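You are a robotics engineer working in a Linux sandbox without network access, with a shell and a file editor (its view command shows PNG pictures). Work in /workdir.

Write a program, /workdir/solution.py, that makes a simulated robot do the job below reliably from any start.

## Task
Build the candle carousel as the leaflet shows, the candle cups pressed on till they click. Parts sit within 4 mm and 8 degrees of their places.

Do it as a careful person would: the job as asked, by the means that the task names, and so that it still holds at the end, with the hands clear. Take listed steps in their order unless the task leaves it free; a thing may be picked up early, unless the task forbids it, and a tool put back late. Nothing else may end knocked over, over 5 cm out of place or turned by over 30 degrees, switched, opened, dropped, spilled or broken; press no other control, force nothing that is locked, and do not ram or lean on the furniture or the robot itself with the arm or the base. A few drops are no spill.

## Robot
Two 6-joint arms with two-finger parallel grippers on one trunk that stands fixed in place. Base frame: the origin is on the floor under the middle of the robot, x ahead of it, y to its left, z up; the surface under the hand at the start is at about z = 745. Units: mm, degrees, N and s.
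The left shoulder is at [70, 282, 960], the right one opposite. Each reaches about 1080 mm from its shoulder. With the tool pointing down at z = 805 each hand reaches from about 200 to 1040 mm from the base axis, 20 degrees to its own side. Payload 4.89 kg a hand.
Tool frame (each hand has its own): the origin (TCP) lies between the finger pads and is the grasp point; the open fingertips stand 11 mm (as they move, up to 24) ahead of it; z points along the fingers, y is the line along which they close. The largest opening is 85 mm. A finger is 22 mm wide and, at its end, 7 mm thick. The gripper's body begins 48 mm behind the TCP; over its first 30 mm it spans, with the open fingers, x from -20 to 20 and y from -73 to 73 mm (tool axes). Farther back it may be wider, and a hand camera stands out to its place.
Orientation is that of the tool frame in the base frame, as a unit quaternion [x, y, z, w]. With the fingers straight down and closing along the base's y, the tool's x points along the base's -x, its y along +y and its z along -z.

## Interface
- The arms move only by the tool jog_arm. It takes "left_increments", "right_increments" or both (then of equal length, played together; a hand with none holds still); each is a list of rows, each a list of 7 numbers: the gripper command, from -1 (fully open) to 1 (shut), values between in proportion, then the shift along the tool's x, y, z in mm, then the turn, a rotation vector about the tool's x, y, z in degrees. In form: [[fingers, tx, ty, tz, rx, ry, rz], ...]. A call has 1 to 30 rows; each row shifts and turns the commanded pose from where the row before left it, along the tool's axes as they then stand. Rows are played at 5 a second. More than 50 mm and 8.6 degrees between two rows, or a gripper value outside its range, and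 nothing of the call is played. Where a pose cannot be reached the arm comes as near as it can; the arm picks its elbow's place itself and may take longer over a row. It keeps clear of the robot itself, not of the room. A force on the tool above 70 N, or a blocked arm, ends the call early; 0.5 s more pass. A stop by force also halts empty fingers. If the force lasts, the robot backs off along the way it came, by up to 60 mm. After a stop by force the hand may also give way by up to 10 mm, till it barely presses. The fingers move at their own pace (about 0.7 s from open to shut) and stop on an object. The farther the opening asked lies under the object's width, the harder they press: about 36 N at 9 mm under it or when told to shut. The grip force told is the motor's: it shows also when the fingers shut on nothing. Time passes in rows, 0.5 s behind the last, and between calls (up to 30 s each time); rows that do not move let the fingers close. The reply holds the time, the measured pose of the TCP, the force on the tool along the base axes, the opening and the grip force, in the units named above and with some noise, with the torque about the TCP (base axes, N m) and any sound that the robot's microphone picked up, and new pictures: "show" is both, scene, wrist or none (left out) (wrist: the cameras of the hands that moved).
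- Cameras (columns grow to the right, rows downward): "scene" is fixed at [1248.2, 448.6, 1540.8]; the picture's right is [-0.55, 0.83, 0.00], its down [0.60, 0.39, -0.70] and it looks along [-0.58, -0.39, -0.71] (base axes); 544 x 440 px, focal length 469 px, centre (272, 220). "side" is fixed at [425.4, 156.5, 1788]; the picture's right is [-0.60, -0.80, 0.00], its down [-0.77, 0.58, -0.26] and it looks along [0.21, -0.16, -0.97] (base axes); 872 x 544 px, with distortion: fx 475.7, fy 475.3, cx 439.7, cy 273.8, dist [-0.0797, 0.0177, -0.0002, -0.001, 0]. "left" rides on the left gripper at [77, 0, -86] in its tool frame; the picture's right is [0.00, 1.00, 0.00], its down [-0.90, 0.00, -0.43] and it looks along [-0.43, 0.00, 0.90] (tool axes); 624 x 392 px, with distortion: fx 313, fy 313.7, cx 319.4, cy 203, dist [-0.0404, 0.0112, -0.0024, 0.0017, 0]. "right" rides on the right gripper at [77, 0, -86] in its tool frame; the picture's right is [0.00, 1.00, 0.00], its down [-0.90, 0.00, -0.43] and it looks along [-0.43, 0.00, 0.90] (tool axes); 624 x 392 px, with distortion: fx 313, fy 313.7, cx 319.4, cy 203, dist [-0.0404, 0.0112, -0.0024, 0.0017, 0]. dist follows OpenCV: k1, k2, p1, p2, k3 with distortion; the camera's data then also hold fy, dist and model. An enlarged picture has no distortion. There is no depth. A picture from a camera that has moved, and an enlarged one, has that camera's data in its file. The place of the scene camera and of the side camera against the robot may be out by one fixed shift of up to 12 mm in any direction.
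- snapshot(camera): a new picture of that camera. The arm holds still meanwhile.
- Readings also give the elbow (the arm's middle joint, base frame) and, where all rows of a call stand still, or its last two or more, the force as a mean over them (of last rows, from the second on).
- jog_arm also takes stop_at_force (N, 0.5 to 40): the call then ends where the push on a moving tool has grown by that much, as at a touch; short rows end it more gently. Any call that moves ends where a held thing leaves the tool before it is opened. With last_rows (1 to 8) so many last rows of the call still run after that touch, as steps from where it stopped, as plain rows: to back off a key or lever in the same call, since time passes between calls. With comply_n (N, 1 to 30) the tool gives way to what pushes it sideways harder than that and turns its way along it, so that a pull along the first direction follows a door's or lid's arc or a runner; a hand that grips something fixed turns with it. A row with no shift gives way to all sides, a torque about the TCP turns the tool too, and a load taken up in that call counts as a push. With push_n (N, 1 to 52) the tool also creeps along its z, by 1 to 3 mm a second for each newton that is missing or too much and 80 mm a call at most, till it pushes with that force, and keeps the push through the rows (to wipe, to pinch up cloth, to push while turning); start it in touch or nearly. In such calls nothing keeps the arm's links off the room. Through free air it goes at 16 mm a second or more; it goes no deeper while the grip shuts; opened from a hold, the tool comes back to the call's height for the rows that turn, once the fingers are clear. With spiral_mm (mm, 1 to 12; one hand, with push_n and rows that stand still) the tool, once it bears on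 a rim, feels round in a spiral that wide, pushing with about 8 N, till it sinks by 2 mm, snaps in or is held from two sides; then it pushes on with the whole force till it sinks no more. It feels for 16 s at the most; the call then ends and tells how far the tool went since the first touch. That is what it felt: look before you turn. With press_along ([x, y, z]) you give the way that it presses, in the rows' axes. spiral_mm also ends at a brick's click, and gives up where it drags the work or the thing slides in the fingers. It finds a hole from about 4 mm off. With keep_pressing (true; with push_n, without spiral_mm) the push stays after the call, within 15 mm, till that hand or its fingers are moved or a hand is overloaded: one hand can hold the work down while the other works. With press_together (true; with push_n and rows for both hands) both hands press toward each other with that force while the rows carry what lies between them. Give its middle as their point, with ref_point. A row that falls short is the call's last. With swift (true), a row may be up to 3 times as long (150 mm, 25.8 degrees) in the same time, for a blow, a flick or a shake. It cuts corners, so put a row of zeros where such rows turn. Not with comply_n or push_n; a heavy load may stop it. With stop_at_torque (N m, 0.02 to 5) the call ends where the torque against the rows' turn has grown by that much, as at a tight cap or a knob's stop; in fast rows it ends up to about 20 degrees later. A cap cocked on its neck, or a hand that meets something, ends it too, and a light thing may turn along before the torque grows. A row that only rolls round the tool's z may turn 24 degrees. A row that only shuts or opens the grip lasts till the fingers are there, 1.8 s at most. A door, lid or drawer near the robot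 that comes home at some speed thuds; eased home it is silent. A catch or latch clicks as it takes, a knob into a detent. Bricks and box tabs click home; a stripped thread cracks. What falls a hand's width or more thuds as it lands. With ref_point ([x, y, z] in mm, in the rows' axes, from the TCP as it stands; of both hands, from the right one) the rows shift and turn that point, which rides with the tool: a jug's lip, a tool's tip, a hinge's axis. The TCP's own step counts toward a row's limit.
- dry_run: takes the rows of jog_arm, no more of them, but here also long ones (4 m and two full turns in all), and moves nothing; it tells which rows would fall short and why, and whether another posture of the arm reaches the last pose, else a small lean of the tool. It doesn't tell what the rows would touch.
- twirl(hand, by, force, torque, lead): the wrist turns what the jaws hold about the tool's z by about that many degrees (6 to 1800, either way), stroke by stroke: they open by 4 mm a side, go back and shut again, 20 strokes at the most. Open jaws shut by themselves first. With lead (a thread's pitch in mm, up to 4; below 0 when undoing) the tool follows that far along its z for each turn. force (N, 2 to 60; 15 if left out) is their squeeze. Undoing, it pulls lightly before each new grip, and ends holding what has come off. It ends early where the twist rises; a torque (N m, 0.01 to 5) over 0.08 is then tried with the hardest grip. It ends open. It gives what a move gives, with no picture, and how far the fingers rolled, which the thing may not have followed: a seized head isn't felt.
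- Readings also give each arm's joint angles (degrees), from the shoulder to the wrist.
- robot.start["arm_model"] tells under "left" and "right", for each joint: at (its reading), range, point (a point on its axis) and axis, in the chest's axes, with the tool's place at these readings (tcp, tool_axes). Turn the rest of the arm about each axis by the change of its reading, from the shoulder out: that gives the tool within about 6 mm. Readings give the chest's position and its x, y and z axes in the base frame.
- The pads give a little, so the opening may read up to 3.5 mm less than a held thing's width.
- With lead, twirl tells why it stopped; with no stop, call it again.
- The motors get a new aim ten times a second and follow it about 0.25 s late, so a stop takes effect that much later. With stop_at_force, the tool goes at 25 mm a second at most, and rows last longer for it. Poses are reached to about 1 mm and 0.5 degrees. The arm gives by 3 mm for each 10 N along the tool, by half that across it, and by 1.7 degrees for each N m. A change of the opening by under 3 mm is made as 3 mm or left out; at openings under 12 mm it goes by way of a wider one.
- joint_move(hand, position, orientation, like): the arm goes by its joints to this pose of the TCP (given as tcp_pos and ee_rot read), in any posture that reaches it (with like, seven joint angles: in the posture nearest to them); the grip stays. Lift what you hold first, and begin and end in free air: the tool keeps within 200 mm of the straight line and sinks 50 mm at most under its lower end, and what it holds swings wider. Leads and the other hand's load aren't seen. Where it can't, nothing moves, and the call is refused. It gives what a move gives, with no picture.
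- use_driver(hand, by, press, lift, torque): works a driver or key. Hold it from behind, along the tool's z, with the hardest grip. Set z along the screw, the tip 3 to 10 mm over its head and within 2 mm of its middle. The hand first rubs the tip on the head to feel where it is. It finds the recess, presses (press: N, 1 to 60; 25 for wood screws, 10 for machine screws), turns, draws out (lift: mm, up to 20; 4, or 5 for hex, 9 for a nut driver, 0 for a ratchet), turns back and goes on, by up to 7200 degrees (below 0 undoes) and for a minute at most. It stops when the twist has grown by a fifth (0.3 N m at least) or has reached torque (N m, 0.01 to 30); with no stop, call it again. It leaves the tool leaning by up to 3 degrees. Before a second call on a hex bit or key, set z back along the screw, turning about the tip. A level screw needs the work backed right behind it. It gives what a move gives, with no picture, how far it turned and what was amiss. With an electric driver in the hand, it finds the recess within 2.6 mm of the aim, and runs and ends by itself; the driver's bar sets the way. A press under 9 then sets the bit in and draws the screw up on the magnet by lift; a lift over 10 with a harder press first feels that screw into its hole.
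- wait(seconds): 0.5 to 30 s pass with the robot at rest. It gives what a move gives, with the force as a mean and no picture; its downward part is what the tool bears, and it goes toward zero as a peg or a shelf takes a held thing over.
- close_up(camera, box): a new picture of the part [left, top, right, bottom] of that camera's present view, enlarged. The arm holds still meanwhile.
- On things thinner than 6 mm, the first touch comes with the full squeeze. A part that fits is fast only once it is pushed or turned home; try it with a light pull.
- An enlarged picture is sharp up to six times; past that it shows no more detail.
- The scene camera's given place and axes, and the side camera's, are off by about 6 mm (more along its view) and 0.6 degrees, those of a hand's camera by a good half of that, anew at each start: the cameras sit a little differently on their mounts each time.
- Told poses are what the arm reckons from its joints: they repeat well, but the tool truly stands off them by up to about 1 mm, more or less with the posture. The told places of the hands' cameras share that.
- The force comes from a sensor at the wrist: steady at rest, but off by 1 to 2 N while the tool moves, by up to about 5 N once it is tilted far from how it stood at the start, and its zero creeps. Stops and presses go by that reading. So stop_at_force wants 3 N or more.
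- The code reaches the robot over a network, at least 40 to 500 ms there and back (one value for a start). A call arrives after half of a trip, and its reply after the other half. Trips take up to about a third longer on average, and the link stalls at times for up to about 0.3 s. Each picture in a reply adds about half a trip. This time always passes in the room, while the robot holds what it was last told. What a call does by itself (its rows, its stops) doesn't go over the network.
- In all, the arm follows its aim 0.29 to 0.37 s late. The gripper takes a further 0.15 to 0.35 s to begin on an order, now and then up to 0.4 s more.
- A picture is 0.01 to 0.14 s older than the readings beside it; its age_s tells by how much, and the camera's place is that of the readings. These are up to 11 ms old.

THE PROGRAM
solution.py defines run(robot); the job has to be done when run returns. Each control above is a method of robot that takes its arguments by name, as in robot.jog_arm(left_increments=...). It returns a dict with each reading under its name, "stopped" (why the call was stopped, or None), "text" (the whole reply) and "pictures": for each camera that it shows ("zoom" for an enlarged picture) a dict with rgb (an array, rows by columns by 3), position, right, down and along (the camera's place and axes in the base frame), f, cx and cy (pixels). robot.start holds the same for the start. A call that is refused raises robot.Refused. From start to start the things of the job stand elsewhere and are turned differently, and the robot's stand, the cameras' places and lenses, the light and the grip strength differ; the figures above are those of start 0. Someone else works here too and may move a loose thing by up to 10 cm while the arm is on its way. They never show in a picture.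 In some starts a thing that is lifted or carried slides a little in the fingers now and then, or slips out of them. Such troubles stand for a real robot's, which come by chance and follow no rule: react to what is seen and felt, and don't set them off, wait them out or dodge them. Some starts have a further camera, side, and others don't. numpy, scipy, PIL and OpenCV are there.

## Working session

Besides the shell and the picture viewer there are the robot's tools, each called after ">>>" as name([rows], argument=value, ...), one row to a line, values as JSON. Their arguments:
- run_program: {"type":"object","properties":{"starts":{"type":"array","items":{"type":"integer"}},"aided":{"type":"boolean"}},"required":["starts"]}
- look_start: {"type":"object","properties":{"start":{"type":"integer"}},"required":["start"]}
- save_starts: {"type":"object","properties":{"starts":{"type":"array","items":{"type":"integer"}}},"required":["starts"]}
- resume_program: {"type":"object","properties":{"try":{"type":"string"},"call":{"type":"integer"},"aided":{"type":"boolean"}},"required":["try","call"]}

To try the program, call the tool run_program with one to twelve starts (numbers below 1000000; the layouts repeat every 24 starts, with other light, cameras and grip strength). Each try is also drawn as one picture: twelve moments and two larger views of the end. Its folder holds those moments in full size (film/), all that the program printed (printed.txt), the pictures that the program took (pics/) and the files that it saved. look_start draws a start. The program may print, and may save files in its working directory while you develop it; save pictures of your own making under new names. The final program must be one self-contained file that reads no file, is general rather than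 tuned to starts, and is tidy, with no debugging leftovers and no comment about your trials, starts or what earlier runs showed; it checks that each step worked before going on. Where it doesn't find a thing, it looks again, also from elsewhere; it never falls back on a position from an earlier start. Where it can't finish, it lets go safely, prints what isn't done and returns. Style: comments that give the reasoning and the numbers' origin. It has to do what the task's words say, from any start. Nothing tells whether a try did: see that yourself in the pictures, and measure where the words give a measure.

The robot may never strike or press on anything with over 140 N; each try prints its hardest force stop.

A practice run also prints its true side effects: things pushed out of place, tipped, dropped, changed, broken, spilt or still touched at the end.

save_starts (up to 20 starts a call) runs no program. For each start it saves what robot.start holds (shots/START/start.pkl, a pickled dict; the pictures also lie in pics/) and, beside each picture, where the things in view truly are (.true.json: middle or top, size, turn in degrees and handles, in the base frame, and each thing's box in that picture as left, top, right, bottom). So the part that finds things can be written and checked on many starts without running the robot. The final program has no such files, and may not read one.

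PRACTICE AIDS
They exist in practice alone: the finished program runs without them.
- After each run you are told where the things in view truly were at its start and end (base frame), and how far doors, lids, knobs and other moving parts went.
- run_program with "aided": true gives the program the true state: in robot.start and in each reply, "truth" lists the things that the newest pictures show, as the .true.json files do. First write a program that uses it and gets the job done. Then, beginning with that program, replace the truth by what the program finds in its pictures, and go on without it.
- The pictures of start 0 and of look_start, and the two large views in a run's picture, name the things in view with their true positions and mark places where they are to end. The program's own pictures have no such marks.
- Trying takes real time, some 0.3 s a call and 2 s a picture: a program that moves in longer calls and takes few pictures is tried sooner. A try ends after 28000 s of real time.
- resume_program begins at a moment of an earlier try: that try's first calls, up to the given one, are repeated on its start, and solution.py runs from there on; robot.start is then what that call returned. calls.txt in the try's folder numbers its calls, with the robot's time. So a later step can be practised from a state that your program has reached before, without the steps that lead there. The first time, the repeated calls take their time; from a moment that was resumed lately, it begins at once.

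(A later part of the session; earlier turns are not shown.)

```bash
cd /workdir; cat src/j_bench.py
```

```text
# ---------------------------------------------------------------------------------------------
# Looking round the bench, and keeping the room's model true to it.
# ---------------------------------------------------------------------------------------------

# In the leaflet's order: what each kind goes on, its seats there, and how far it slides to get home.
SEATS = {"cup": ("base", [shift(ring(PIN_CIRCLE, a, BASE_TOP)) for a in (0, 120, 240)], 6),
         "spindle": ("base", [shift(BASE_TOP * Z)], BUSH_TOP - BASE_TOP),
         "turntable": ("spindle", [shift(COLLAR_TOP * Z) @ turn(Z, 60)], 140 - COLLAR_TOP),
         "tree": ("turntable", [shift(ring(PEG_CIRCLE, a, 6)) for a in (0, 120, 240)], 9),
         "candle": ("cup", [shift(9 * Z)], 12),
         "hub": ("spindle", [shift(122 * Z) @ turn(Z, 30)], 18),
         "vane": ("hub", [turn(Z, a) @ shift([TAB_CIRCLE, 0, 6]) for a in range(0, 360, 60)], 12),
         "finial": ("hub", [shift(24 * Z)], 8)}
WORKTOP = np.array([(-195, -530), (260, 500)])  # where parts can lie within reach, in the mat's frame


class Impasse(Exception):
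    """The job cannot be finished."""


def seat_pose(kind, parent, seat):
    return parent.pose @ SEATS[kind][1][seat]


def first_sight(robot, arms):
    """The mat's pose from the first pictures; failing that, from new ones with the hands higher and tipped outward."""
    pictures = robot.start["pictures"]
    for _ in range(3):
        views = {name: whole_view(picture) for name, picture in pictures.items()}
        mat = find_mat(list(views.values()))
        if mat is not None:
            return fit(MAT + BASE.placed(BASE_ON_MAT), mat, [views[arm.name] for arm in arms],
                       belief((10, 10, 1), (0.1, 0.1, 1.5)), 15)
        for arm in arms:
            arm.go(shift(40 * Z) @ arm.aim @ turn(Y, -8))
        pictures = {name: robot.snapshot(camera=name)["pictures"][name] for name in pictures}
    raise Impasse("the mat with the kit is nowhere to be seen")


class Bench:
    """Only one arm is out over the mat at a time; the other one waits, drawn back."""

    def __init__(self, robot):
        self.arms = [Arm(robot, name) for name in ("left", "right")]
        self.room = Room(self.arms, first_sight(robot, self.arms))
        self.base = self.room.base
        self.ready, self.active = [], None  # the arms whose cameras are calibrated, and the one that is out
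        self.random = np.random.default_rng(2)

    # Getting about

    def travel(self, arm, goal, opening=None):
        """Takes the tool through free air to the goal. Tells whether there was a way.

        The fingers are set only there: where the way begins, the spindle may still stand between their links.
        """
        arm.withdraw()
        path = self.room.route(arm, goal)
        if path and not arm.jog(path):
            raise Setback(f"the {arm.name} arm was stopped on its way", arm.at[:3, 3])
        if path and opening not in (None, arm.asked):
            arm.grip(opening)
        return bool(path)

    def enter(self, arm, tool, way, height, opening=None):
        """Goes to free air along `way` from a tool pose, and from there in to that height over it."""
        self.use(arm)
        if not self.travel(arm, shift(way) @ tool, opening):
            raise Setback(f"the {arm.name} arm finds no way")
        arm.way_out = arm.aim
        if norm(way) > height and not arm.creep(shift(height * unit(way)) @ tool):
            raise Setback("something is in the hand's way", tool[:3, 3])

    def park(self, arm):
        toward = heading(self.room.mat[:3, 3] - arm.kin.shoulder)
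        for reach, part, height in itertools.product((370, 430, 500), (0.3, 0.6, 1), (1080, 1020)):
            place = arm.kin.shoulder * [1, 1, 0] + ring(reach, part * toward, height)
            if self.travel(arm, shift(place) @ leaning(0, 0, part * toward), 0):
                return

    def use(self, arm):
        if self.active not in (None, arm):
            self.park(self.active)
            self.active.out = False
        self.active, arm.out = arm, True

    def arm_for(self, point, loyalty=80.0):
        """The nearer arm; the one that is out stays at work unless it is that much farther off."""
        if self.active and self.active.held:
            return self.active
        return min(self.ready, key=lambda arm: norm(point - arm.kin.shoulder) - loyalty * (arm is self.active))

    def views_of(self, arm, points, count, but=(), turns=None, **options):
        """Pictures of these points from different sides."""
        self.use(arm)
        arm.withdraw()
        toward = heading(points.mean(0) - arm.kin.shoulder)
        turns = turns or [leaning(toward, tilt, toward) for tilt in (10, 0, 30)]
        tools = self.room.outlooks(arm, points, turns, count, but, **options)
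        tools.sort(key=lambda tool: norm(tool[:3, 3] - arm.aim[:3, 3]))
        return [arm.look(points) for tool in tools if self.travel(arm, tool)]

    # Getting started

    def feel(self, arm, base):
        """The base's pose with its height as a fingertip finds it, and how sure that height is.

        Pictures alone leave a doubt of about 1 mm between the base's height and the camera's.
        """
        toward = heading(base[:3, 3] - arm.kin.shoulder)
        tool = shift(base[:3, 3] + ring(-40, toward, BASE_TOP + fingertip(0))) @ leaning(0, 0, toward)
        way, gap = self.room.shaft(arm, shift(15 * Z) @ tool, Z, 0, self.room.things())
        if gap >= TIGHTEST:
            self.enter(arm, tool, way + 15 * Z, 5, 0)
            if not arm.creep(shift(-5 * Z) @ tool, 3, 1) and abs(arm.at[2, 3] - tool[2, 3]) < 3:
                return shift((arm.at[2, 3] - tool[2, 3]) * Z) @ base, 0.1
        return base, 3

    def calibrate(self, arm):
        """Learns how a hand's camera sits, with the hand turned and tipped every way over the base."""
        toward, views = heading(self.base.centre - arm.kin.shoulder), []
        for tilt, roll in ((30, 0), (10, 90), (15, 170), (0, 0), (10, -90), (30, -110)):
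            views += self.views_of(arm, self.base.outline(9), 1, [self.base], [leaning(toward, tilt, toward - roll)])
        if len(views) < 3:
            return
        mount, base = fit_mount(self.base.pose, 3, views)
        if support(BASE, base, views) < 0.55:
            self.find_base(views)
            return
        mount, base = fit_mount(*self.feel(arm, base), views)
        if not self.ready:
            self.base.pose = base
            self.room.lay_out(shift((base[2, 3] - self.room.mat[2, 3]) * Z) @ self.room.mat)
        arm.mount, arm.tint = mount, mat_tint(views, self.room.mat, self.room.blockers())
        if norm(self.base.pose[:3, 3] - base[:3, 3]) < 3:  # Any more than that, and the base has been moved.
            arm.bias = self.base.pose[:3, 3] - base[:3, 3]
        else:
            self.base.pose = base
        self.ready.append(arm)

    def get_bearings(self):
        for arm in self.arms:
            self.park(arm)
        for arm in self.arms * 2:
            if arm not in self.ready and norm(self.base.centre - arm.kin.shoulder) < 1060:
                self.calibrate(arm)
        if not self.ready:
            raise Impasse("no hand camera gets a clear view of the base")
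        mat = self.room.mat
        behind = move(mat, corners(np.linspace(180, 400, 3), np.linspace(-300, 300, 5), (0, 220)))
        for arm in self.ready[::-1]:
            turns = [leaning(heading(behind.mean(0) - arm.kin.shoulder), tilt, heading(mat[:3, 0])) for tilt in (30, 15)]
            leaflet = find_leaflet(self.views_of(arm, behind, 3, turns=turns, distances=(450, 550)), mat)
            if leaflet:
                self.room.leaflet = leaflet
                break
        views = self.sweep()
        whole = join([MAT] + [shape.placed(t) for shape, t in FIXTURES])
        self.room.lay_out(fit(whole, mat, views, belief((5, 5, 0.02), (0.01, 0.01, 1)), 8, [(BASE, self.base.pose)]))
        # The spindle has too little colour to be found by it, so its holder is the first place to look.
        self.room.parts.append(Thing("spindle", SHAPES["spindle"], self.room.mat @ FIXTURES[-1][1]))
        self.review(views, *WORKTOP, self.room.parts[-1])
        if not self.missing().get("spindle"):
            self.room.clutter = SHAPES["candle"].high[2] + 6

    # Loose parts

    def loose(self, kind=None):
        return [p for p in self.room.parts if p is not self.base and not p.parent and kind in (None, p.kind)]

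    def missing(self):
        """How many of each kind are unaccounted for."""
        known = [p.kind for p in self.room.parts] + [arm.held[0].kind for arm in self.arms if arm.held]
        return {kind: n - known.count(kind) for kind, n in KIT.items() if n > known.count(kind)}

    def sweep(self, jitter=0.0):
        """Pictures of the whole worktop, two of each of twelve overlapping tiles."""
        mat, views = self.room.mat, []
        tile = np.array(corners(np.linspace(-85, 85, 4), np.linspace(-140, 140, 4), (0, 30)))
        tiles = [move(mat, tile + [x, y, 0] + jitter * self.random.uniform(-1, 1, 3) * [1, 1, 0])
                 for y in (-390, -140, 110, 360) for x in (-130, 10, 150)]
        for arm in sorted(self.ready, key=lambda arm: arm is not self.active):
            for points in tiles:
                if self.arm_for(points.mean(0), 0) is arm:
                    toward = heading(points.mean(0) - arm.kin.shoulder)
                    turns = [leaning(toward, tilt, heading(mat[:3, 0])) for tilt in (0, 15, 30)]
                    views += self.views_of(arm, points, 2, turns=turns, distances=(300, 380))
        return views

    def review(self, views, low, high, doubted=None):
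        """Brings the loose parts up to date with the views, and looks for missing ones in a box of the mat's frame.

        A part is struck off if its colour has gone; the doubted one is unless its edges are confirmed too.
        """
        loose = self.loose()
        finder = Finder(self.room, views, loose)
        for part in loose:
            best = finder.best_views(part.centre)
            clear = [view for view in best if view.sees(part.outline(), finder.known).mean() > 0.8]
            if len(clear) >= 2 or part is doubted:
                seen = finder.refine(part.kind, part.pose, best)
                if seen:
                    part.pose = seen.pose
                elif part is doubted or finder.judge(part.kind, part.pose, clear).colour < 0.15:
                    self.room.parts.remove(part)
        if self.missing():
            found = Finder(self.room, views).find(self.missing(), low, high)
            self.room.parts += [Thing(seen.kind, SHAPES[seen.kind], seen.pose) for seen in found]
        for part in self.loose():
            self.adopt(part)

    def scan(self, point, radius, doubted=None):
        """Looks over the worktop round a point."""
        local = move(inv(self.room.mat), point)
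        middle = np.clip(local[:2], *WORKTOP)
        low, high = np.clip([middle - radius, middle + radius], *WORKTOP)
        points = move(self.room.mat, corners(*np.linspace(low, high, 3).T, (0, np.clip(local[2], 20, 150))))
        self.review(self.views_of(self.arm_for(point), points, 3), low, high, doubted)

    def search(self, kind):
        """Looks for a missing part all over the worktop, and then closely wherever its colour shows."""
        views = self.sweep(40)
        self.review(views, *WORKTOP)
        if kind == "spindle":  # Upright in its holder or in the bush, it shows no colour of its own.
            for t in (self.room.fixtures[-1].pose, seat_pose(kind, self.base, 0)):
                if kind in self.missing():
                    self.room.parts.append(Thing(kind, SHAPES[kind], t))
                    self.scan(self.room.parts[-1].centre, 40, self.room.parts[-1])
        for seed in list(itertools.islice(Finder(self.room, views).seeds(TELLING_PAINT[kind], *WORKTOP), 5)):
            if kind in self.missing():
                self.scan(seed, 45)

    # The carousel

    def free_seats(self, kind):
        on, seats, _ = SEATS[kind]
        return [(parent, seat) for parent in self.room.parts for seat in range(len(seats))
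                if parent.kind == on and (parent.parent or parent is self.base)
                and not any((p.kind, p.parent, p.seat) == (kind, parent, seat) for p in self.room.parts)]

    def mount(self, part, parent, seat):
        """Enters a part as being in its seat. Only a disc keeps the turn that it was seen to have."""
        part.parent, part.seat = parent, seat
        if part.kind not in PEG_PERIOD:
            self.room.set_pose(part, seat_pose(part.kind, parent, seat))

    @staticmethod
    def sits(kind, t, seat):
        """Whether a part at this pose is home, well within the 4 mm and 8 degrees asked for."""
        miss = inv(seat) @ t
        askew = np.degrees(norm(rotvec(miss))) if kind == "vane" else angle_between(miss[:3, 2], Z)
        return abs(miss[2, 3]) < 2.2 and norm(miss[:2, 3]) < 3.5 and askew < 6.5

    def adopt(self, part):
        """A loose part that is seen in a free seat belongs to the carousel."""
        for parent, seat in self.free_seats(part.kind):
            if self.sits(part.kind, part.pose, seat_pose(part.kind, parent, seat)):
                self.mount(part, parent, seat)

    def follow(self, thing, views, reach=3.0):
        """Measures anew where a piece of the carousel is: the base slides, the spindle leans and the discs spin."""
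        fixed = [p for p in self.room.parts if p.parent is thing and "spindle" not in (p.kind, thing.kind)]
        shape = join([thing.shape] + [p.shape.placed(inv(thing.pose) @ p.pose) for p in fixed])
        blockers = self.room.blockers(thing, *fixed)
        guess, prior = thing.pose, belief((3, 3, 0.02), (0.01, 0.01, 3))
        if thing.parent:
            guess, prior = seat_pose(thing.kind, thing.parent, thing.seat), belief((2, 2, 0.4), (1, 1, 3))
            guess = guess @ turn(Z, heading((inv(guess) @ thing.pose)[:3, 0]))
        t = fit(shape, guess, views, prior, reach, blockers, np.zeros(3), thing.pose)
        if thing.kind in PEG_PERIOD or reach > 3:
            half = 180 if fixed else PEG_PERIOD.get(thing.kind, 120) // 2
            spin = max(range(-half, half, 3), key=lambda a: support(shape, t @ turn(Z, a), views[:2], blockers, 1.2) - abs(a) / 5000)
            t = fit(shape, guess @ turn(Z, spin), views, prior, 2, blockers, np.zeros(3), t @ turn(Z, spin))
        if support(shape, t, views, blockers) < 0.45:
            return False
        self.room.set_pose(thing, t)
        return True

    def find_base(self, views):
        """Finds the base by its colour after it has been moved, by up to 100 mm or a little more."""
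        steps = np.arange(-126, 127, 6)
        poses = np.array([shift(move(self.room.mat, [x, y, 0]) - self.room.mat[:3, 3]) for x in steps for y in steps]) @ self.base.pose
        finder = Finder(self.room, views, [p for p in self.room.parts if p is self.base or p.parent])
        before = self.base.pose
        self.room.set_pose(self.base, poses[finder.colour(BASE, poses, views)[0].argmax()])
        if not self.follow(self.base, views, 8):
            self.room.set_pose(self.base, before)

    def verify(self, part):
        """Looks closely at a part that ought to be in its seat. If it is not, it counts as loose or as missing."""
        parent, arm = part.parent, self.arm_for(part.centre)
        points = part.outline(12) if parent is self.base else np.vstack([part.outline(), parent.outline()])
        views = self.views_of(arm, points, 2, [part, parent])
        for last in (False, True):
            self.follow(parent, views)
            if part.kind in ("spindle", *PEG_PERIOD):
                self.follow(part, views)
            seen = Finder(self.room, views, [part]).refine(part.kind, part.pose, views, 2)
            if seen.edges > 0.4 and self.sits(part.kind, seen.pose, seat_pose(part.kind, parent, part.seat)):
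                return True
            if not last:
                views += self.views_of(arm, part.outline(15), 3, [part])
        self.room.parts = [p for p in self.room.parts if not p.rides_on(part)]
        part.parent = part.seat = None
        self.scan(part.centre, 60, part)
        return part.parent is not None

    def inspect(self):
        """Goes over the whole carousel, from the base up. Tells whether all its parts are still in their seats."""
        built = [p for p in self.room.parts if p.parent]
        points = np.vstack([p.outline() for p in [self.base, *built]])
        views = self.views_of(self.arm_for(self.base.centre), points, 4, [self.base, *built])
        if not self.follow(self.base, views):
            self.find_base(views)
        sound = True
        for part in sorted(built, key=lambda p: list(SEATS).index(p.kind)):
            if part.kind == "cup" or part not in self.room.parts:  # A cup that has clicked stays on.
                continue
            if part.kind in ("spindle", *PEG_PERIOD):
                self.follow(part, views)
            seen = Finder(self.room, views, [part]).refine(part.kind, part.pose, views, 2)
            if seen.edges < 0.4 or not self.sits(part.kind, seen.pose, seat_pose(part.kind, part.parent, part.seat)):
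                sound &= self.verify(part)
        return sound
```

```bash
cd /workdir; cat src/k_job.py; cat dev/build.py dev/smoke.sh dev/an.sh
```

```text
# ---------------------------------------------------------------------------------------------
# Building.
# ---------------------------------------------------------------------------------------------

GIVE = 0.3  # mm that the arm gives along the tool for each newton

# The ways to put a part down for a new grasp: first those that leave it right side up, then those that leave
# it on its side, as half a turn takes two goes. A vane rolled by -50 to 35 degrees settles right side up;
# so do a cup, a finial and a disc that lean by much less than the 55, 38 and 80 degrees at which they would tip over.
LAY_BY_RESTS = {"cup": [[np.eye(4), turn(Y, 25)], [RESTS["cup"][3]]], "spindle": [RESTS["spindle"][1:]],
                "finial": [[np.eye(4), turn(Y, 20)]], **{disc: [[np.eye(4), turn(Y, 30)]] for disc in PEG_PERIOD},
                "vane": [[RESTS["vane"][0], *(turn(X, roll) for roll in (0, -48, 30))],
                         [turn(X, roll) for roll in (-90, 90, -108, 104)]]}


class Job(Bench):
    def lacking(self):
        """The kinds that are not yet all in the carousel, in the leaflet's order, with how many are not."""
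        built = [p.kind for p in self.room.parts if p.parent]
        return {kind: KIT[kind] - built.count(kind) for kind in SEATS if built.count(kind) < KIT[kind]}

    def seat_targets(self, kind):
        """The free seats, their poses and their costs. Far seats go first, as fewer grasps reach them."""
        seats = self.free_seats(kind)
        poses = [seat_pose(kind, *seat) for seat in seats]
        ranges = np.array([min(norm(t[:3, 3] - arm.kin.shoulder) for arm in self.ready) for t in poses])
        return seats, poses, (ranges.max() - ranges) / 60

    def lay_by_targets(self, part, *others):
        """Sets of poses to put a part down in, with costs and the drop allowed; last come those that don't right it."""
        for rests in LAY_BY_RESTS.get(part.kind, [[np.eye(4)]]) + [[pose(t[:3, :3])] for t in (part.pose, *others)]:
            poses, penalties = lay_bys(self.room, part, rests, self.random)
            if poses:
                yield poses, penalties, 12 if part.kind == "vane" or rests[0][2, 2] < 1 else 0

    def plan(self, part):
        """(arm, stance for taking, stance for putting): to a seat if some grasp serves for that, or else to a lay-by."""
        arm = self.arm_for(part.centre)
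        handicaps = {other: 1.5 * (other is not arm) for other in self.ready}
        if part.kind not in (*PEG_PERIOD, "vane"):
            part.pose = part.pose @ turn(Z, heading(part.pose[2, :3]))  # One of the spins then has the fingers close level.
        # A cup is pressed on hard, and under that load a leaning arm would give way sideways.
        options = [g for g in grasps(part.kind) if part.kind != "cup" or g.pitch < 20]
        plan = plan_move(self.room, part, options, handicaps, *self.seat_targets(part.kind)[1:])
        part.regrasp = not plan
        if part.regrasp:
            options = sum((rough_grasps(self.room, other, part, self.random) for other in self.ready), grasps(part.kind))
            plans = (plan_move(self.room, part, options, handicaps, *targets) for targets in self.lay_by_targets(part))
            plan = next(filter(None, plans), None)
        return plan

    def fetch(self, kind):
        """Takes up one more part of a kind, with a grasp that can seat it if there is one."""
        for first in (True, False, False, False):
            if kind in self.missing() and (first or not self.loose(kind)):
                self.search(kind)
        if kind not in self.lacking():  # It has turned up in its seat.
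            return
        if not self.loose(kind):
            raise Impasse(f"a {kind} is nowhere to be found")
        # First what lies on the carousel, and then what the arm that is out can take.
        part = min(self.loose(kind), key=lambda p: (p.tries, norm(p.centre - self.base.centre) > 100,
                                                    self.arm_for(p.centre) is not self.active, -p.centre[2]))
        part.tries += 1
        arm, was = self.arm_for(part.centre), part.centre
        local = move(inv(self.room.mat), was)
        views = self.views_of(arm, part.outline(22), 3, [part])
        self.review(views, local - 60, local + 60, part)
        near = [p for p in self.loose(kind) if p is part or norm(p.centre - was) < 30]
        if not near:
            raise Setback(f"a {kind} is no longer where it was", was)
        part = min(near, key=lambda p: norm(p.centre - was))
        plan = self.plan(part)
        if plan:
            self.pick(plan[0], part, plan[1])
        elif part.tries > 1:  # By now any neighbour of its kind that can be taken has gone.
            self.shove(part)
            raise Setback(f"a {kind} lay where no grasp gets at it", part.centre)

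    def shove(self, part):
        """Pushes a part out of a tight place, with too little force to harm what it may meet."""
        plan = plan_shove(self.room, sorted(self.ready, key=lambda arm: arm is not self.active), part, self.random)
        if plan:
            arm, tool, way, stroke = plan
            self.enter(arm, tool, way, 0, 0)
            self.room.parts.remove(part)
            arm.creep(shift(stroke) @ tool, 5, 2)
            arm.creep(tool)

    def pick(self, arm, part, stance):
        grasp, blockers = stance.grasp, self.room.blockers(part)
        part.pose = stance.tool @ grasp.hold
        self.enter(arm, stance.tool, stance.retreat, 35, grasp.opening)
        # A last look: the part may have been moved, and from here the arm's own errors cancel.
        view = arm.look(part.outline(8))
        t = fit(part.shape, part.pose, [view], belief(0.6, 1), 2, blockers)
        if len(visible_edges(part.shape, t, view, blockers)[0]) > 30 and support(part.shape, t, [view], blockers) < 0.35:
            self.room.parts.remove(part)
            raise Setback(f"a {part.kind} is no longer where it was", part.centre)
        tool = t @ inv(grasp.hold)
        arm.creep(tool, 6, 4)
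        short = (inv(arm.at) @ tool)[:3, 3]
        if norm(short) > 2.5:
            raise Setback("something is in the fingers' way", part.centre)
        arm.grip(0)
        if not grasp.narrowest < arm.opening < grasp.width + 2:
            grasp.cost += 0.5
            arm.grip(grasp.opening)
            raise Setback(f"the fingers have not shut squarely on a {part.kind}", part.centre)
        self.room.parts.remove(part)
        part.tries = 0
        hold = shift(short * [1, 0, 1]) @ grasp.hold  # The fingers have centred it.
        if grasp.rough:
            hold = squared(part.kind, hold, grasp.width, arm.opening)
        arm.held, arm.grasp, arm.narrowest = (part, hold), grasp, grasp.narrowest
        self.lift(arm, shift(stance.lift) @ tool)
        self.check_hold(arm)

    def lift(self, arm, top):
        """Raises a part into free air. Near the table's edge it goes slantwise toward the mat, if there is room."""
        arm.way_out = top
        if self.room.from_edge(top[:3, 3]) < 75:
            clear = shift((MAT_THICKNESS + 5) * Z) @ arm.aim
            for slant in (1.5, 0.7):
                way, gap = self.room.shaft(arm, clear, unit(Z + slant * self.room.mat[:3, 0]), arm.opening,
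                                           self.room.things(), arm.held, least=4)
                if gap > 0 and arm.creep(clear, 15):
                    arm.way_out = shift(way) @ clear
                    break
        arm.withdraw()

    def check_hold(self, arm, also=np.zeros((0, 3))):
        """Measures how the part lies in the fingers. Gives the picture, which shows the points in `also` too."""
        part, hold = arm.held
        view = arm.look(np.vstack([move(arm.at @ hold, 1.1 * part.shape.corners), also]))
        shape, tool = part.shape, view.tool
        view.blockers = [(fingers(round(arm.opening) - 2), tool)]  # Edges that graze a pad show poorly.
        pads = np.array([0, 0, fingertip(arm.opening) - 7])
        guess, pivot = tool @ hold, move(inv(hold), pads)
        if part.kind in PEG_PERIOD:  # A disc rolls a little as the pads close on its boss.
            guess = max((guess @ turn(Z, a) for a in sorted(range(-20, 21, 2), key=abs)), key=lambda t: support(shape, t, [view]))
        # Between the pads a part can slide in their plane and turn about the line of closing, and little else.
        # One picture tells little along its line of sight, so the plainer story wins unless it fits clearly worse.
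        plumb = tool @ turn(Y, -np.degrees(np.arctan2(tool[2, 0], -tool[2, 2])))
        firm, sagged = belief((0.7, 0.5, 0.7), 1, tool), belief((0.7, 0.5, 5), 1, plumb)
        swung = belief((3, 0.5, 5), (1.5, 15, 1.5), plumb)
        poses = [fit(shape, guess, [view], prior, reach, pivot=pivot) for prior, reach in ((firm, 2), (sagged, 5), (swung, 5))]
        scores = [support(shape, t, [view], slack=0.35) for t in poses]
        if max(scores) < 0.6:
            starts = [tool @ shift([x, 0, z]) @ turn_about(pads, Y, a) @ hold
                      for x, z, a in corners(range(-9, 10, 3), range(-6, 16, 3), range(-30, 31, 10))]
            start = max(starts, key=lambda t: support(shape, t, [view], slack=1.5))
            poses.append(fit(shape, guess, [view], swung, 3, pivot=pivot, start=start))
            scores.append(support(shape, poses[-1], [view], slack=0.35))
        t = poses[int(np.argmax(np.maximum(scores, 0.42) + [0.13, 0.09, 0, 0][:len(scores)]))]
        arm.held = (part, inv(tool) @ t)
        view.blockers.append((shape, t))
        return view

    def stance_for(self, arm, *targets):
        """The best way to have the part in the hand at one of the targets, or None.

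        The hold has been measured by now, so the gaps that were planned for its errors may be used up.
        """
        part, hold = arm.held
        grasp = Grasp(hold, arm.grasp.width, arm.grasp.opening)
        result = cheapest([Stances(self.room, arm, part, [grasp], *targets, least=0.2)])
        return result and result[1][0]

    def let_go(self, arm, stance):
        """Opens the fingers, once the arm no longer presses, and takes the hand away."""
        if arm.force[2] > 3:
            arm.go(shift(GIVE * (arm.force[2] - 1.5) * Z) @ arm.aim)
        (part, hold), arm.held = arm.held, None
        part.pose, part.tries = arm.at @ hold, 0
        self.room.parts.append(part)
        arm.grip(stance.grasp.opening)
        arm.way_out = shift(stance.retreat) @ arm.aim

    def put_down(self, arm):
        """Puts the part in the hand down on a free spot of the mat."""
        part, hold = arm.held
        stance = next(filter(None, (self.stance_for(arm, *targets) for targets in self.lay_by_targets(part, DOWN @ hold))), None)
        if not stance:
            raise Impasse(f"there is no place to put a {part.kind} down")
        self.enter(arm, stance.tool, stance.lift, 25)
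        if part.tries < 3:
            part.tries += 1
            self.check_hold(arm)
        tool = stance.tool @ stance.grasp.hold @ inv(arm.held[1])
        if not stance.allows(self.room, arm, tool):
            return
        if arm.creep(shift(5 * Z) @ tool, 5):
            arm.creep(shift(-1.5 * Z) @ tool, 4, 1.5)
        self.let_go(arm, stance)
        arm.withdraw()

    def insert(self, arm):
        """Seats the part in the hand."""
        part = arm.held[0]
        part.tries += 1
        seats, poses, penalties = self.seat_targets(part.kind)
        stance = part.tries <= 4 and self.stance_for(arm, poses, penalties)
        if not stance:
            arm.grasp.cost += 1  # so that another grasp gets its turn
            part.regrasp, part.tries = True, 0
            return
        parent, seat = seats[stance.target]
        depth = SEATS[part.kind][2]
        mouth = move(poses[stance.target], np.array(corners((-18, 18), (-18, 18), (depth - 12, depth + 4))))
        toward = heading(parent.centre - arm.kin.shoulder)
        turns = [stance.tool] + [leaning(toward, tilt, toward) for tilt in (0, 25)]
        views = self.views_of(arm, np.vstack([parent.outline(5), mouth]), 2, [parent], turns)
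        if not self.follow(parent, views):
            raise Setback(f"the {parent.kind} is not as it was", parent.centre)
        stance = self.stance_for(arm, [seat_pose(part.kind, parent, seat)])
        if not stance:
            return
        home = inv(parent.pose) @ stance.tool @ stance.grasp.hold
        self.enter(arm, stance.tool, stance.lift, depth + 14)
        self.follow(parent, views + [self.check_hold(arm, mouth)])
        home = parent.pose @ home
        if not (stance.allows(self.room, arm, home @ inv(arm.held[1])) and self.push_home(arm, home, depth)):
            return
        if part.kind == "finial":
            self.set_plumb(arm)
        self.let_go(arm, stance)
        self.mount(part, parent, seat)
        arm.withdraw()
        if part.kind != "cup" and not self.verify(part):
            raise Setback(f"a {part.kind} has not stayed in its seat", part.centre)

    def push_home(self, arm, home, depth):
        """Slides the part in the hand to its pose `home` from `depth` mm above. Tells whether it got there."""
        def tool_at(height):
            return home @ shift(height * Z) @ inv(arm.held[1])

        def height():
            return (inv(home) @ arm.at @ arm.held[1])[2, 3]

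        # The chamfers take up about 2 mm. A repeated try aims a little to one side, another one each time.
        tries = arm.held[0].tries
        home = shift(ring(1.2 * (tries > 2), self.random.uniform(0, 360))) @ home
        if not arm.go(tool_at(depth + 10), stop_at_force=6) or not arm.creep(tool_at(depth + 2), 6, 3):
            return False
        if depth > 40 and arm.creep(tool_at(depth - 10), 6, 2):
            arm.creep(tool_at(10))  # Once threaded, a long way is gone faster.
        if arm.held[0].kind != "cup":
            for force in (5, 8, 12):
                arm.creep(tool_at(-5), force, 2)
                if height() < 1.5:
                    return True
            return False
        arm.creep(tool_at(-5), 5, 2)
        if height() > depth + 0.5:
            return False
        # A cup's catch holds it 3 to 5 mm high. Aiming below the seat loads the arm like a spring, up to about 60 N.
        for under in (3, 6, 9, 12, 14):
            arm.go(tool_at(-under), 2)
            clicked = "snap" in arm.text or "click" in arm.text
            if clicked or arm.stopped or arm.force[2] > 55:
                break
        arm.go(tool_at(0), 3)
        if not clicked:
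            self.check_hold(arm)
        return clicked or height() < 1.5

    def set_plumb(self, arm):
        """Draws the finial over the base's middle: the spindle has play in its bush, and the first vanes made it lean."""
        t = arm.aim @ arm.held[1]
        plumb = pose((swing(t[:3, 2], Z) @ t)[:3, :3], [*self.base.pose[:2, 3], t[2, 3]])
        arm.creep(plumb @ inv(arm.held[1]), 5, 1)

    def recover(self, setback):
        """Takes stock after a setback: first of the carousel, if that may have suffered, then of the loose parts."""
        if self.active:
            self.active.withdraw()
        if setback.near is not None:
            if self.room.from_axis(setback.near) < 170:
                self.inspect()
            self.scan(setback.near, 130)

    def build(self):
        """Each round does what comes next for the carousel as it is seen to be, so mishaps are made good."""
        self.get_bearings()
        setback, idle, fewest = None, 0, sum(KIT.values())
        while idle < 24:  # rounds since the carousel last grew; a part takes two, or four with a new grasp
            try:
                idle, lacking, last, setback = idle + 1, self.lacking(), setback, None
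                if sum(lacking.values()) < fewest:
                    idle, fewest = 0, sum(lacking.values())
                if last:
                    self.recover(last)
                elif self.active.held and (self.active.held[0].regrasp or self.active.held[0].kind != next(iter(lacking))):
                    self.put_down(self.active)
                elif self.active.held:
                    self.insert(self.active)
                elif lacking:
                    self.fetch(next(iter(lacking)))
                elif self.inspect():
                    return
            except Setback as trouble:
                setback = trouble
                print(f"Setback: {trouble}.")
        raise Impasse("the tries for the next part are used up")

    def finish(self):
        """Puts down what is still held and takes the hands clear."""
        arm = self.active
        for _ in range(4):
            try:
                while arm and arm.held:
                    self.put_down(arm)
                if arm:
                    self.park(arm)
                return
            except (Setback, Impasse):
                if arm.held and arm.way_out is None:  # Failing a free spot, straight down onto whatever is there.
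                    top, arm.held = arm.aim, None
                    arm.creep(shift((self.room.mat[2, 3] - top[2, 3]) * Z) @ top, 4)
                    arm.grip(arm.grasp.opening)
                    arm.way_out = top


def run(robot):
    job = None
    try:
        job = Job(robot)
        job.build()
        print("The carousel is built.")
    except (Impasse, Setback, robot.Refused) as reason:
        left = ", ".join(f"{n} x {kind}" for kind, n in (job.lacking() if job else KIT).items())
        print(f"Not done, as {reason}. Not in the carousel: {left}.")
    if job:
        job.finish()
import sys,glob
src=''.join(open(f).read() for f in sorted(glob.glob('/workdir/src/*.py')))
for f in sys.argv[1:]: src+='\n\n'+open(f).read()
open('/workdir/solution.py','w').write(src)
#!/bin/bash
# runs solution.py against the kinematic stand-in (grey pictures): it must end tidily with "Not done"
cd /workdir/tmp; OMP_NUM_THREADS=1 python3 - <<'E'
import sys,runpy
sys.path.insert(0,'/workdir/dev')
from fake import Fake
runpy.run_path('/workdir/solution.py')['run'](Fake(0))
E
#!/bin/bash
# anomalies of a run
for d in /workdir/runs/$1_start*; do echo "=== $d"; grep -E '!!|no route|NOT VERIFIED|views [0-9]|TEXT|put_down|follow (base|cup|turntable|hub) False|sits .* False|search|Traceback|Error' $d/log.txt | grep -v "snap\|click" | cut -c1-${2:-150} | head -${3:-24}; tail -1 $d/log.txt; done
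```

```bash
cd /workdir; cp -r src tmp/src_026a; awk 'length > 120 {print FILENAME": "FNR": "length}' src/*.py; cat dev/ed.py; cat dev/trace.py; cat dev/t44.py
```

```text
src/f_room.py: 80: 125
src/f_room.py: 82: 126
src/f_room.py: 155: 122
src/f_room.py: 162: 127
src/f_room.py: 229: 126
src/f_room.py: 237: 124
src/g_layout.py: 85: 126
src/g_layout.py: 91: 122
src/h_find.py: 41: 139
src/h_find.py: 61: 125
src/h_find.py: 201: 128
src/h_find.py: 214: 133
src/h_find.py: 217: 124
src/h_find.py: 230: 121
src/h_find.py: 243: 125
src/h_find.py: 248: 124
src/i_plan.py: 13: 130
src/i_plan.py: 25: 122
src/i_plan.py: 34: 128
src/i_plan.py: 66: 126
src/i_plan.py: 68: 127
src/i_plan.py: 85: 121
src/i_plan.py: 131: 124
src/i_plan.py: 140: 125
src/i_plan.py: 145: 122
src/i_plan.py: 149: 123
src/i_plan.py: 151: 128
src/i_plan.py: 203: 126
src/i_plan.py: 218: 123
src/i_plan.py: 228: 143
src/i_plan.py: 266: 123
src/i_plan.py: 282: 150
src/i_plan.py: 283: 121
src/i_plan.py: 289: 121
src/i_plan.py: 292: 121
src/i_plan.py: 306: 124
src/i_plan.py: 308: 139
src/i_plan.py: 313: 122
src/i_plan.py: 318: 137
src/i_plan.py: 319: 134
src/i_plan.py: 324: 131
src/i_plan.py: 326: 135
src/j_bench.py: 154: 121
src/j_bench.py: 274: 133
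src/j_bench.py: 284: 135
src/k_job.py: 39: 121
src/k_job.py: 43: 124
src/k_job.py: 49: 121
src/k_job.py: 99: 121
src/k_job.py: 143: 130
src/k_job.py: 149: 127
src/k_job.py: 185: 129
src/k_job.py: 271: 122
src/k_job.py: 296: 123
def sub(f,a,b):
    f='/workdir/src/'+f;s=open(f).read();assert s.count(a)==1,(f,a,s.count(a));open(f,'w').write(s.replace(a,b))
# ---- development tracing (not part of the final program)
import pickle, time, traceback
np.set_printoptions(precision=1,suppress=True,linewidth=200)
LOG=open('log.txt','w');T0=time.time();CLOCK=[0];DEPTH=[0];NV=[0]
def log(*a): print('%5.0f %4.0f'%(CLOCK[0],time.process_time()),' '*DEPTH[0],*a,file=LOG,flush=True)
def P(t): return f"{t[:3,3]}{np.degrees(rotvec(t))}"
def D(a,b): return offset(a,b)*[1,1,1,57.3,57.3,57.3]
def N(p): return f"{p.kind}{p.centre.round().astype(int)}t{angle_between(p.pose[:3,2],Z):.0f}"
def packv(v): return dict(jpg=cv2.imencode('.jpg',v.rgb,[cv2.IMWRITE_JPEG_QUALITY,95])[1],camera=v.camera,told=v.told,f=v.f,centre=v.centre,tool=v.tool,tint=v.tint,opening=getattr(v,'opening',0),held=getattr(v,'held',None))
def state(job):
    r=job.room;ix={id(p):k for k,p in enumerate(r.parts)}
    return dict(mat=r.mat,leaflet=r.leaflet.corners,clutter=r.clutter,parts=[(p.kind,p.pose,ix.get(id(p.parent)),p.seat) for p in r.parts],
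        arms=[dict(name=a.name,at=a.at,aim=a.aim,mount=a.mount,bias=a.bias,tint=a.tint,opening=a.opening,asked=a.asked,ready=a in job.ready,active=a is job.active,way_out=a.way_out,
        held=a.held and (a.held[0].kind,a.held[1],a.grasp.width,a.grasp.opening,a.held[0].pose)) for a in job.arms],regrasp=bool(job.active and job.active.held and job.active.held[0].regrasp))
def dump(tag,job,views=(),**k):
    NV[0]+=1;pickle.dump(dict(tag=tag,state=state(job),views=[packv(v) for v in views],**k),open('d%03d_%s.pkl'%(NV[0],tag),'wb'));return 'd%03d'%NV[0]
def patch(cls,name):
    def deco(f):
        old=getattr(cls,name)
        def new(*a,**k): return f(old,*a,**k)
        setattr(cls,name,new)
    return deco
def nest(cls,name,desc=lambda *a,**k:''):
    @patch(cls,name)
    def _(old,*a,**k):
        log('>',name,desc(*a,**k));DEPTH[0]+=1
        try: return old(*a,**k)
        except (Setback,Impasse) as e:
            if not getattr(e,'told',0): e.told=1;log('!!',type(e).__name__,e)
            raise
        finally: DEPTH[0]-=1
NCALL=[0]
@patch(Arm,'read')
def _(old,a,reply):
    old(a,reply);CLOCK[0]=reply.get('clock',0)
    extra=[l[:110] for l in a.text.split('\n') if not l.startswith(('left_','right_','chest','clock','left joints','right joints','stops so','hardest','head pan')) and l.strip() and 'as was asked' not in l]
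    if extra and CLOCK[0]>0: log('   TEXT',' / '.join(extra))
@patch(Arm,'look')
def _(old,a,points=None):
    v=old(a,points);v.opening=a.opening;v.held=a.held and (a.held[0].kind,a.held[1]);return v
@patch(Arm,'creep')
def _(old,a,goal,force=8.,step=5.):
    r=old(a,goal,force,step)
    if not r or step<5: log('creep',force,r,'off',D(a.at,goal),'F',a.force,'w',a.opening)
    return r
@patch(Arm,'go')
def _(old,a,goal,step=40.,**k):
    r=old(a,goal,step,**k)
    if step<5 and not k: log('go',r,'off',D(a.at,goal)[:3],'F',a.force,'w',a.opening)
    return r
@patch(Bench,'travel')
def _(old,j,arm,goal,opening=None):
    r=old(j,arm,goal,opening)
    if not r: log('no route',arm.name,P(arm.aim),'->',P(goal),dump('route',j,goal=goal,opening=opening))
    return r
@patch(Bench,'views_of')
def _(old,j,arm,points,count,*a,**k):
    r=old(j,arm,points,count,*a,**k)
    if len(r)<count: log('views',len(r),'of',count)
    return r
@patch(Bench,'calibrate')
def _(old,j,arm):
    old(j,arm);log('calibrated',arm.name,arm in j.ready,P(arm.mount),'bias',arm.bias,'base',P(j.base.pose))
@patch(Bench,'review')
def _(old,j,views,low,high,doubted=None):
    before={p:(N(p),p.pose) for p in j.loose()};d=dump('review',j,views,low=low,high=high,doubted=doubted and j.room.parts.index(doubted));old(j,views,low,high,doubted)
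    log('review',d,len(views),'gone',[v[0] for p,v in before.items() if p not in j.room.parts],'new',[N(p) for p in j.room.parts if p not in before and not p.parent and p is not j.base],
        'moved',[(N(p),D(p.pose,v[1]).round().tolist()) for p,v in before.items() if p in j.room.parts and np.max(np.abs(D(p.pose,v[1]))/[1,1,1,2,2,2])>2.5],'missing',j.missing())
@patch(Bench,'follow')
def _(old,j,thing,views,reach=3.):
    t=thing.pose;r=old(j,thing,views,reach)
    log('follow',thing.kind,r,D(thing.pose,t),'yaw %.0f'%heading((inv(j.base.pose)@thing.pose)[:3,0]),'' if r else dump('follow',j,views,thing=j.room.parts.index(thing)));return r
_sits=Bench.sits
def sits_(kind,t,seat):
    r=_sits(kind,t,seat)
    if norm(t[:3,3]-seat[:3,3])<15: log('sits',kind,r,P(inv(seat)@t))
    return r
Bench.sits=staticmethod(sits_)
@patch(Job,'check_hold')
def _(old,j,arm,*a):
    h=arm.held[1];v=old(j,arm,*a);w=View.__new__(View);w.__dict__={**v.__dict__,'blockers':v.blockers[:1]};p=arm.held[0]
    log('hold',D(arm.held[1],h),'sup %.2f'%support(p.shape,v.tool@arm.held[1],[w],slack=.35),'w',arm.opening,dump('hold',j,[v],was=h));return v
_plan=plan_move
def plan_move(room,part,options,handicaps,targets,*more):
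    t=time.process_time();r=_plan(room,part,options,handicaps,targets,*more)
    if r:
        g=r[1].grasp;log('plan',N(part),r[0].name,'ROUGH'*g.rough,'close',inv(g.hold)[:3,1],'dir',inv(g.hold)[:3,2],'cost %.1f'%g.cost,'tip',move(inv(g.hold),[0,0,fingertip(g.width)]),'w %.1f'%g.width,g.opening,'tilts %.0f %.0f'%tuple(angle_between(s.tool[:3,2],-Z) for s in r[1:]),'target',r[2].target,'of',len(targets),'%.1fs'%(time.process_time()-t))
    else: log('NO PLAN',N(part),len(targets),'%.1fs'%(time.process_time()-t))
    return r
_shove=plan_shove
def plan_shove(room,arms,part,random):
    t=time.process_time();p=_shove(room,arms,part,random)
    log('shove plan',p and (p[0].name,move(p[1],fingertip(0)*Z)-part.centre,p[1][:3,2],p[3]),'%.1fs'%(time.process_time()-t));return p
_rsu=right_side_up
def right_side_up(t,views,blockers):
    r=_rsu(t,views,blockers)
    if np.dot(r[:3,2],t[:3,2])<0: log('flip',t[:3,3],'to tilt %.0f'%angle_between(r[:3,2],Z))
    return r
nest(Job,'fetch',lambda j,k:k+' '+dump('fetch',j)+' call %d'%NCALL[0]);nest(Job,'insert',lambda j,a:a.name+' '+dump('insert',j)+' call %d'%NCALL[0]);nest(Job,'put_down',lambda j,a:dump('put',j)+' call %d'%NCALL[0])
nest(Job,'shove',lambda j,p:N(p)+' '+dump('shove',j));nest(Job,'recover',lambda j,s:str(s));nest(Bench,'inspect');nest(Bench,'search',lambda j,k:k);nest(Bench,'scan',lambda j,p,r,d=None:f'{p} {r}');nest(Bench,'get_bearings');nest(Bench,'find_base');nest(Job,'finish')
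@patch(Bench,'verify')
def _(old,j,part):
    r=old(j,part);log('verified' if r else 'NOT VERIFIED',N(part));return r
class Counting:
    def __init__(s,r): s.r=r;s.start=r.start;s.Refused=r.Refused
    def __getattr__(s,k):
        f=getattr(s.r,k)
        def g(*a,**kw): NCALL[0]+=1;return f(*a,**kw)
        return g
_run=run
def run(robot):
    pickle.dump({k:v for k,v in robot.start.items() if k in ('arm_model','chest position','chest axes')},open('start.pkl','wb'))
    try: _run(Counting(robot))
    except Exception: log(traceback.format_exc());print(traceback.format_exc()[-600:])
    log('END real %.0f'%(time.time()-T0))
from dumps import *
for a in sys.argv[1:]:
    r,n,kind=a.split(':');j,v,D=ld(r,int(n));room=j.room
    for part in j.loose(kind):
        if room.from_axis(part.centre)>150: continue
        t0=time.time();p=j.plan(part);t1=time.time()
        print(a,N(part),'plan',p and (p[0].name,p[1].grasp.rough,p[1].tool[:3,2].round(2),p[1].lift.round()),'%.1fs'%(t1-t0))
        for k in range(3):
            t1=time.time();p=plan_shove(room,j.ready,part,j.random)
            print('   shove',p and (p[0].name,(move(p[1],fingertip(0)*Z)-part.centre).round(),p[1][:3,2].round(2),p[2].round(),p[3].round()),'axis',part.pose[:3,2].round(2),'out',unit(part.centre-j.base.centre).round(2),'%.1fs'%(time.time()-t1))
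```

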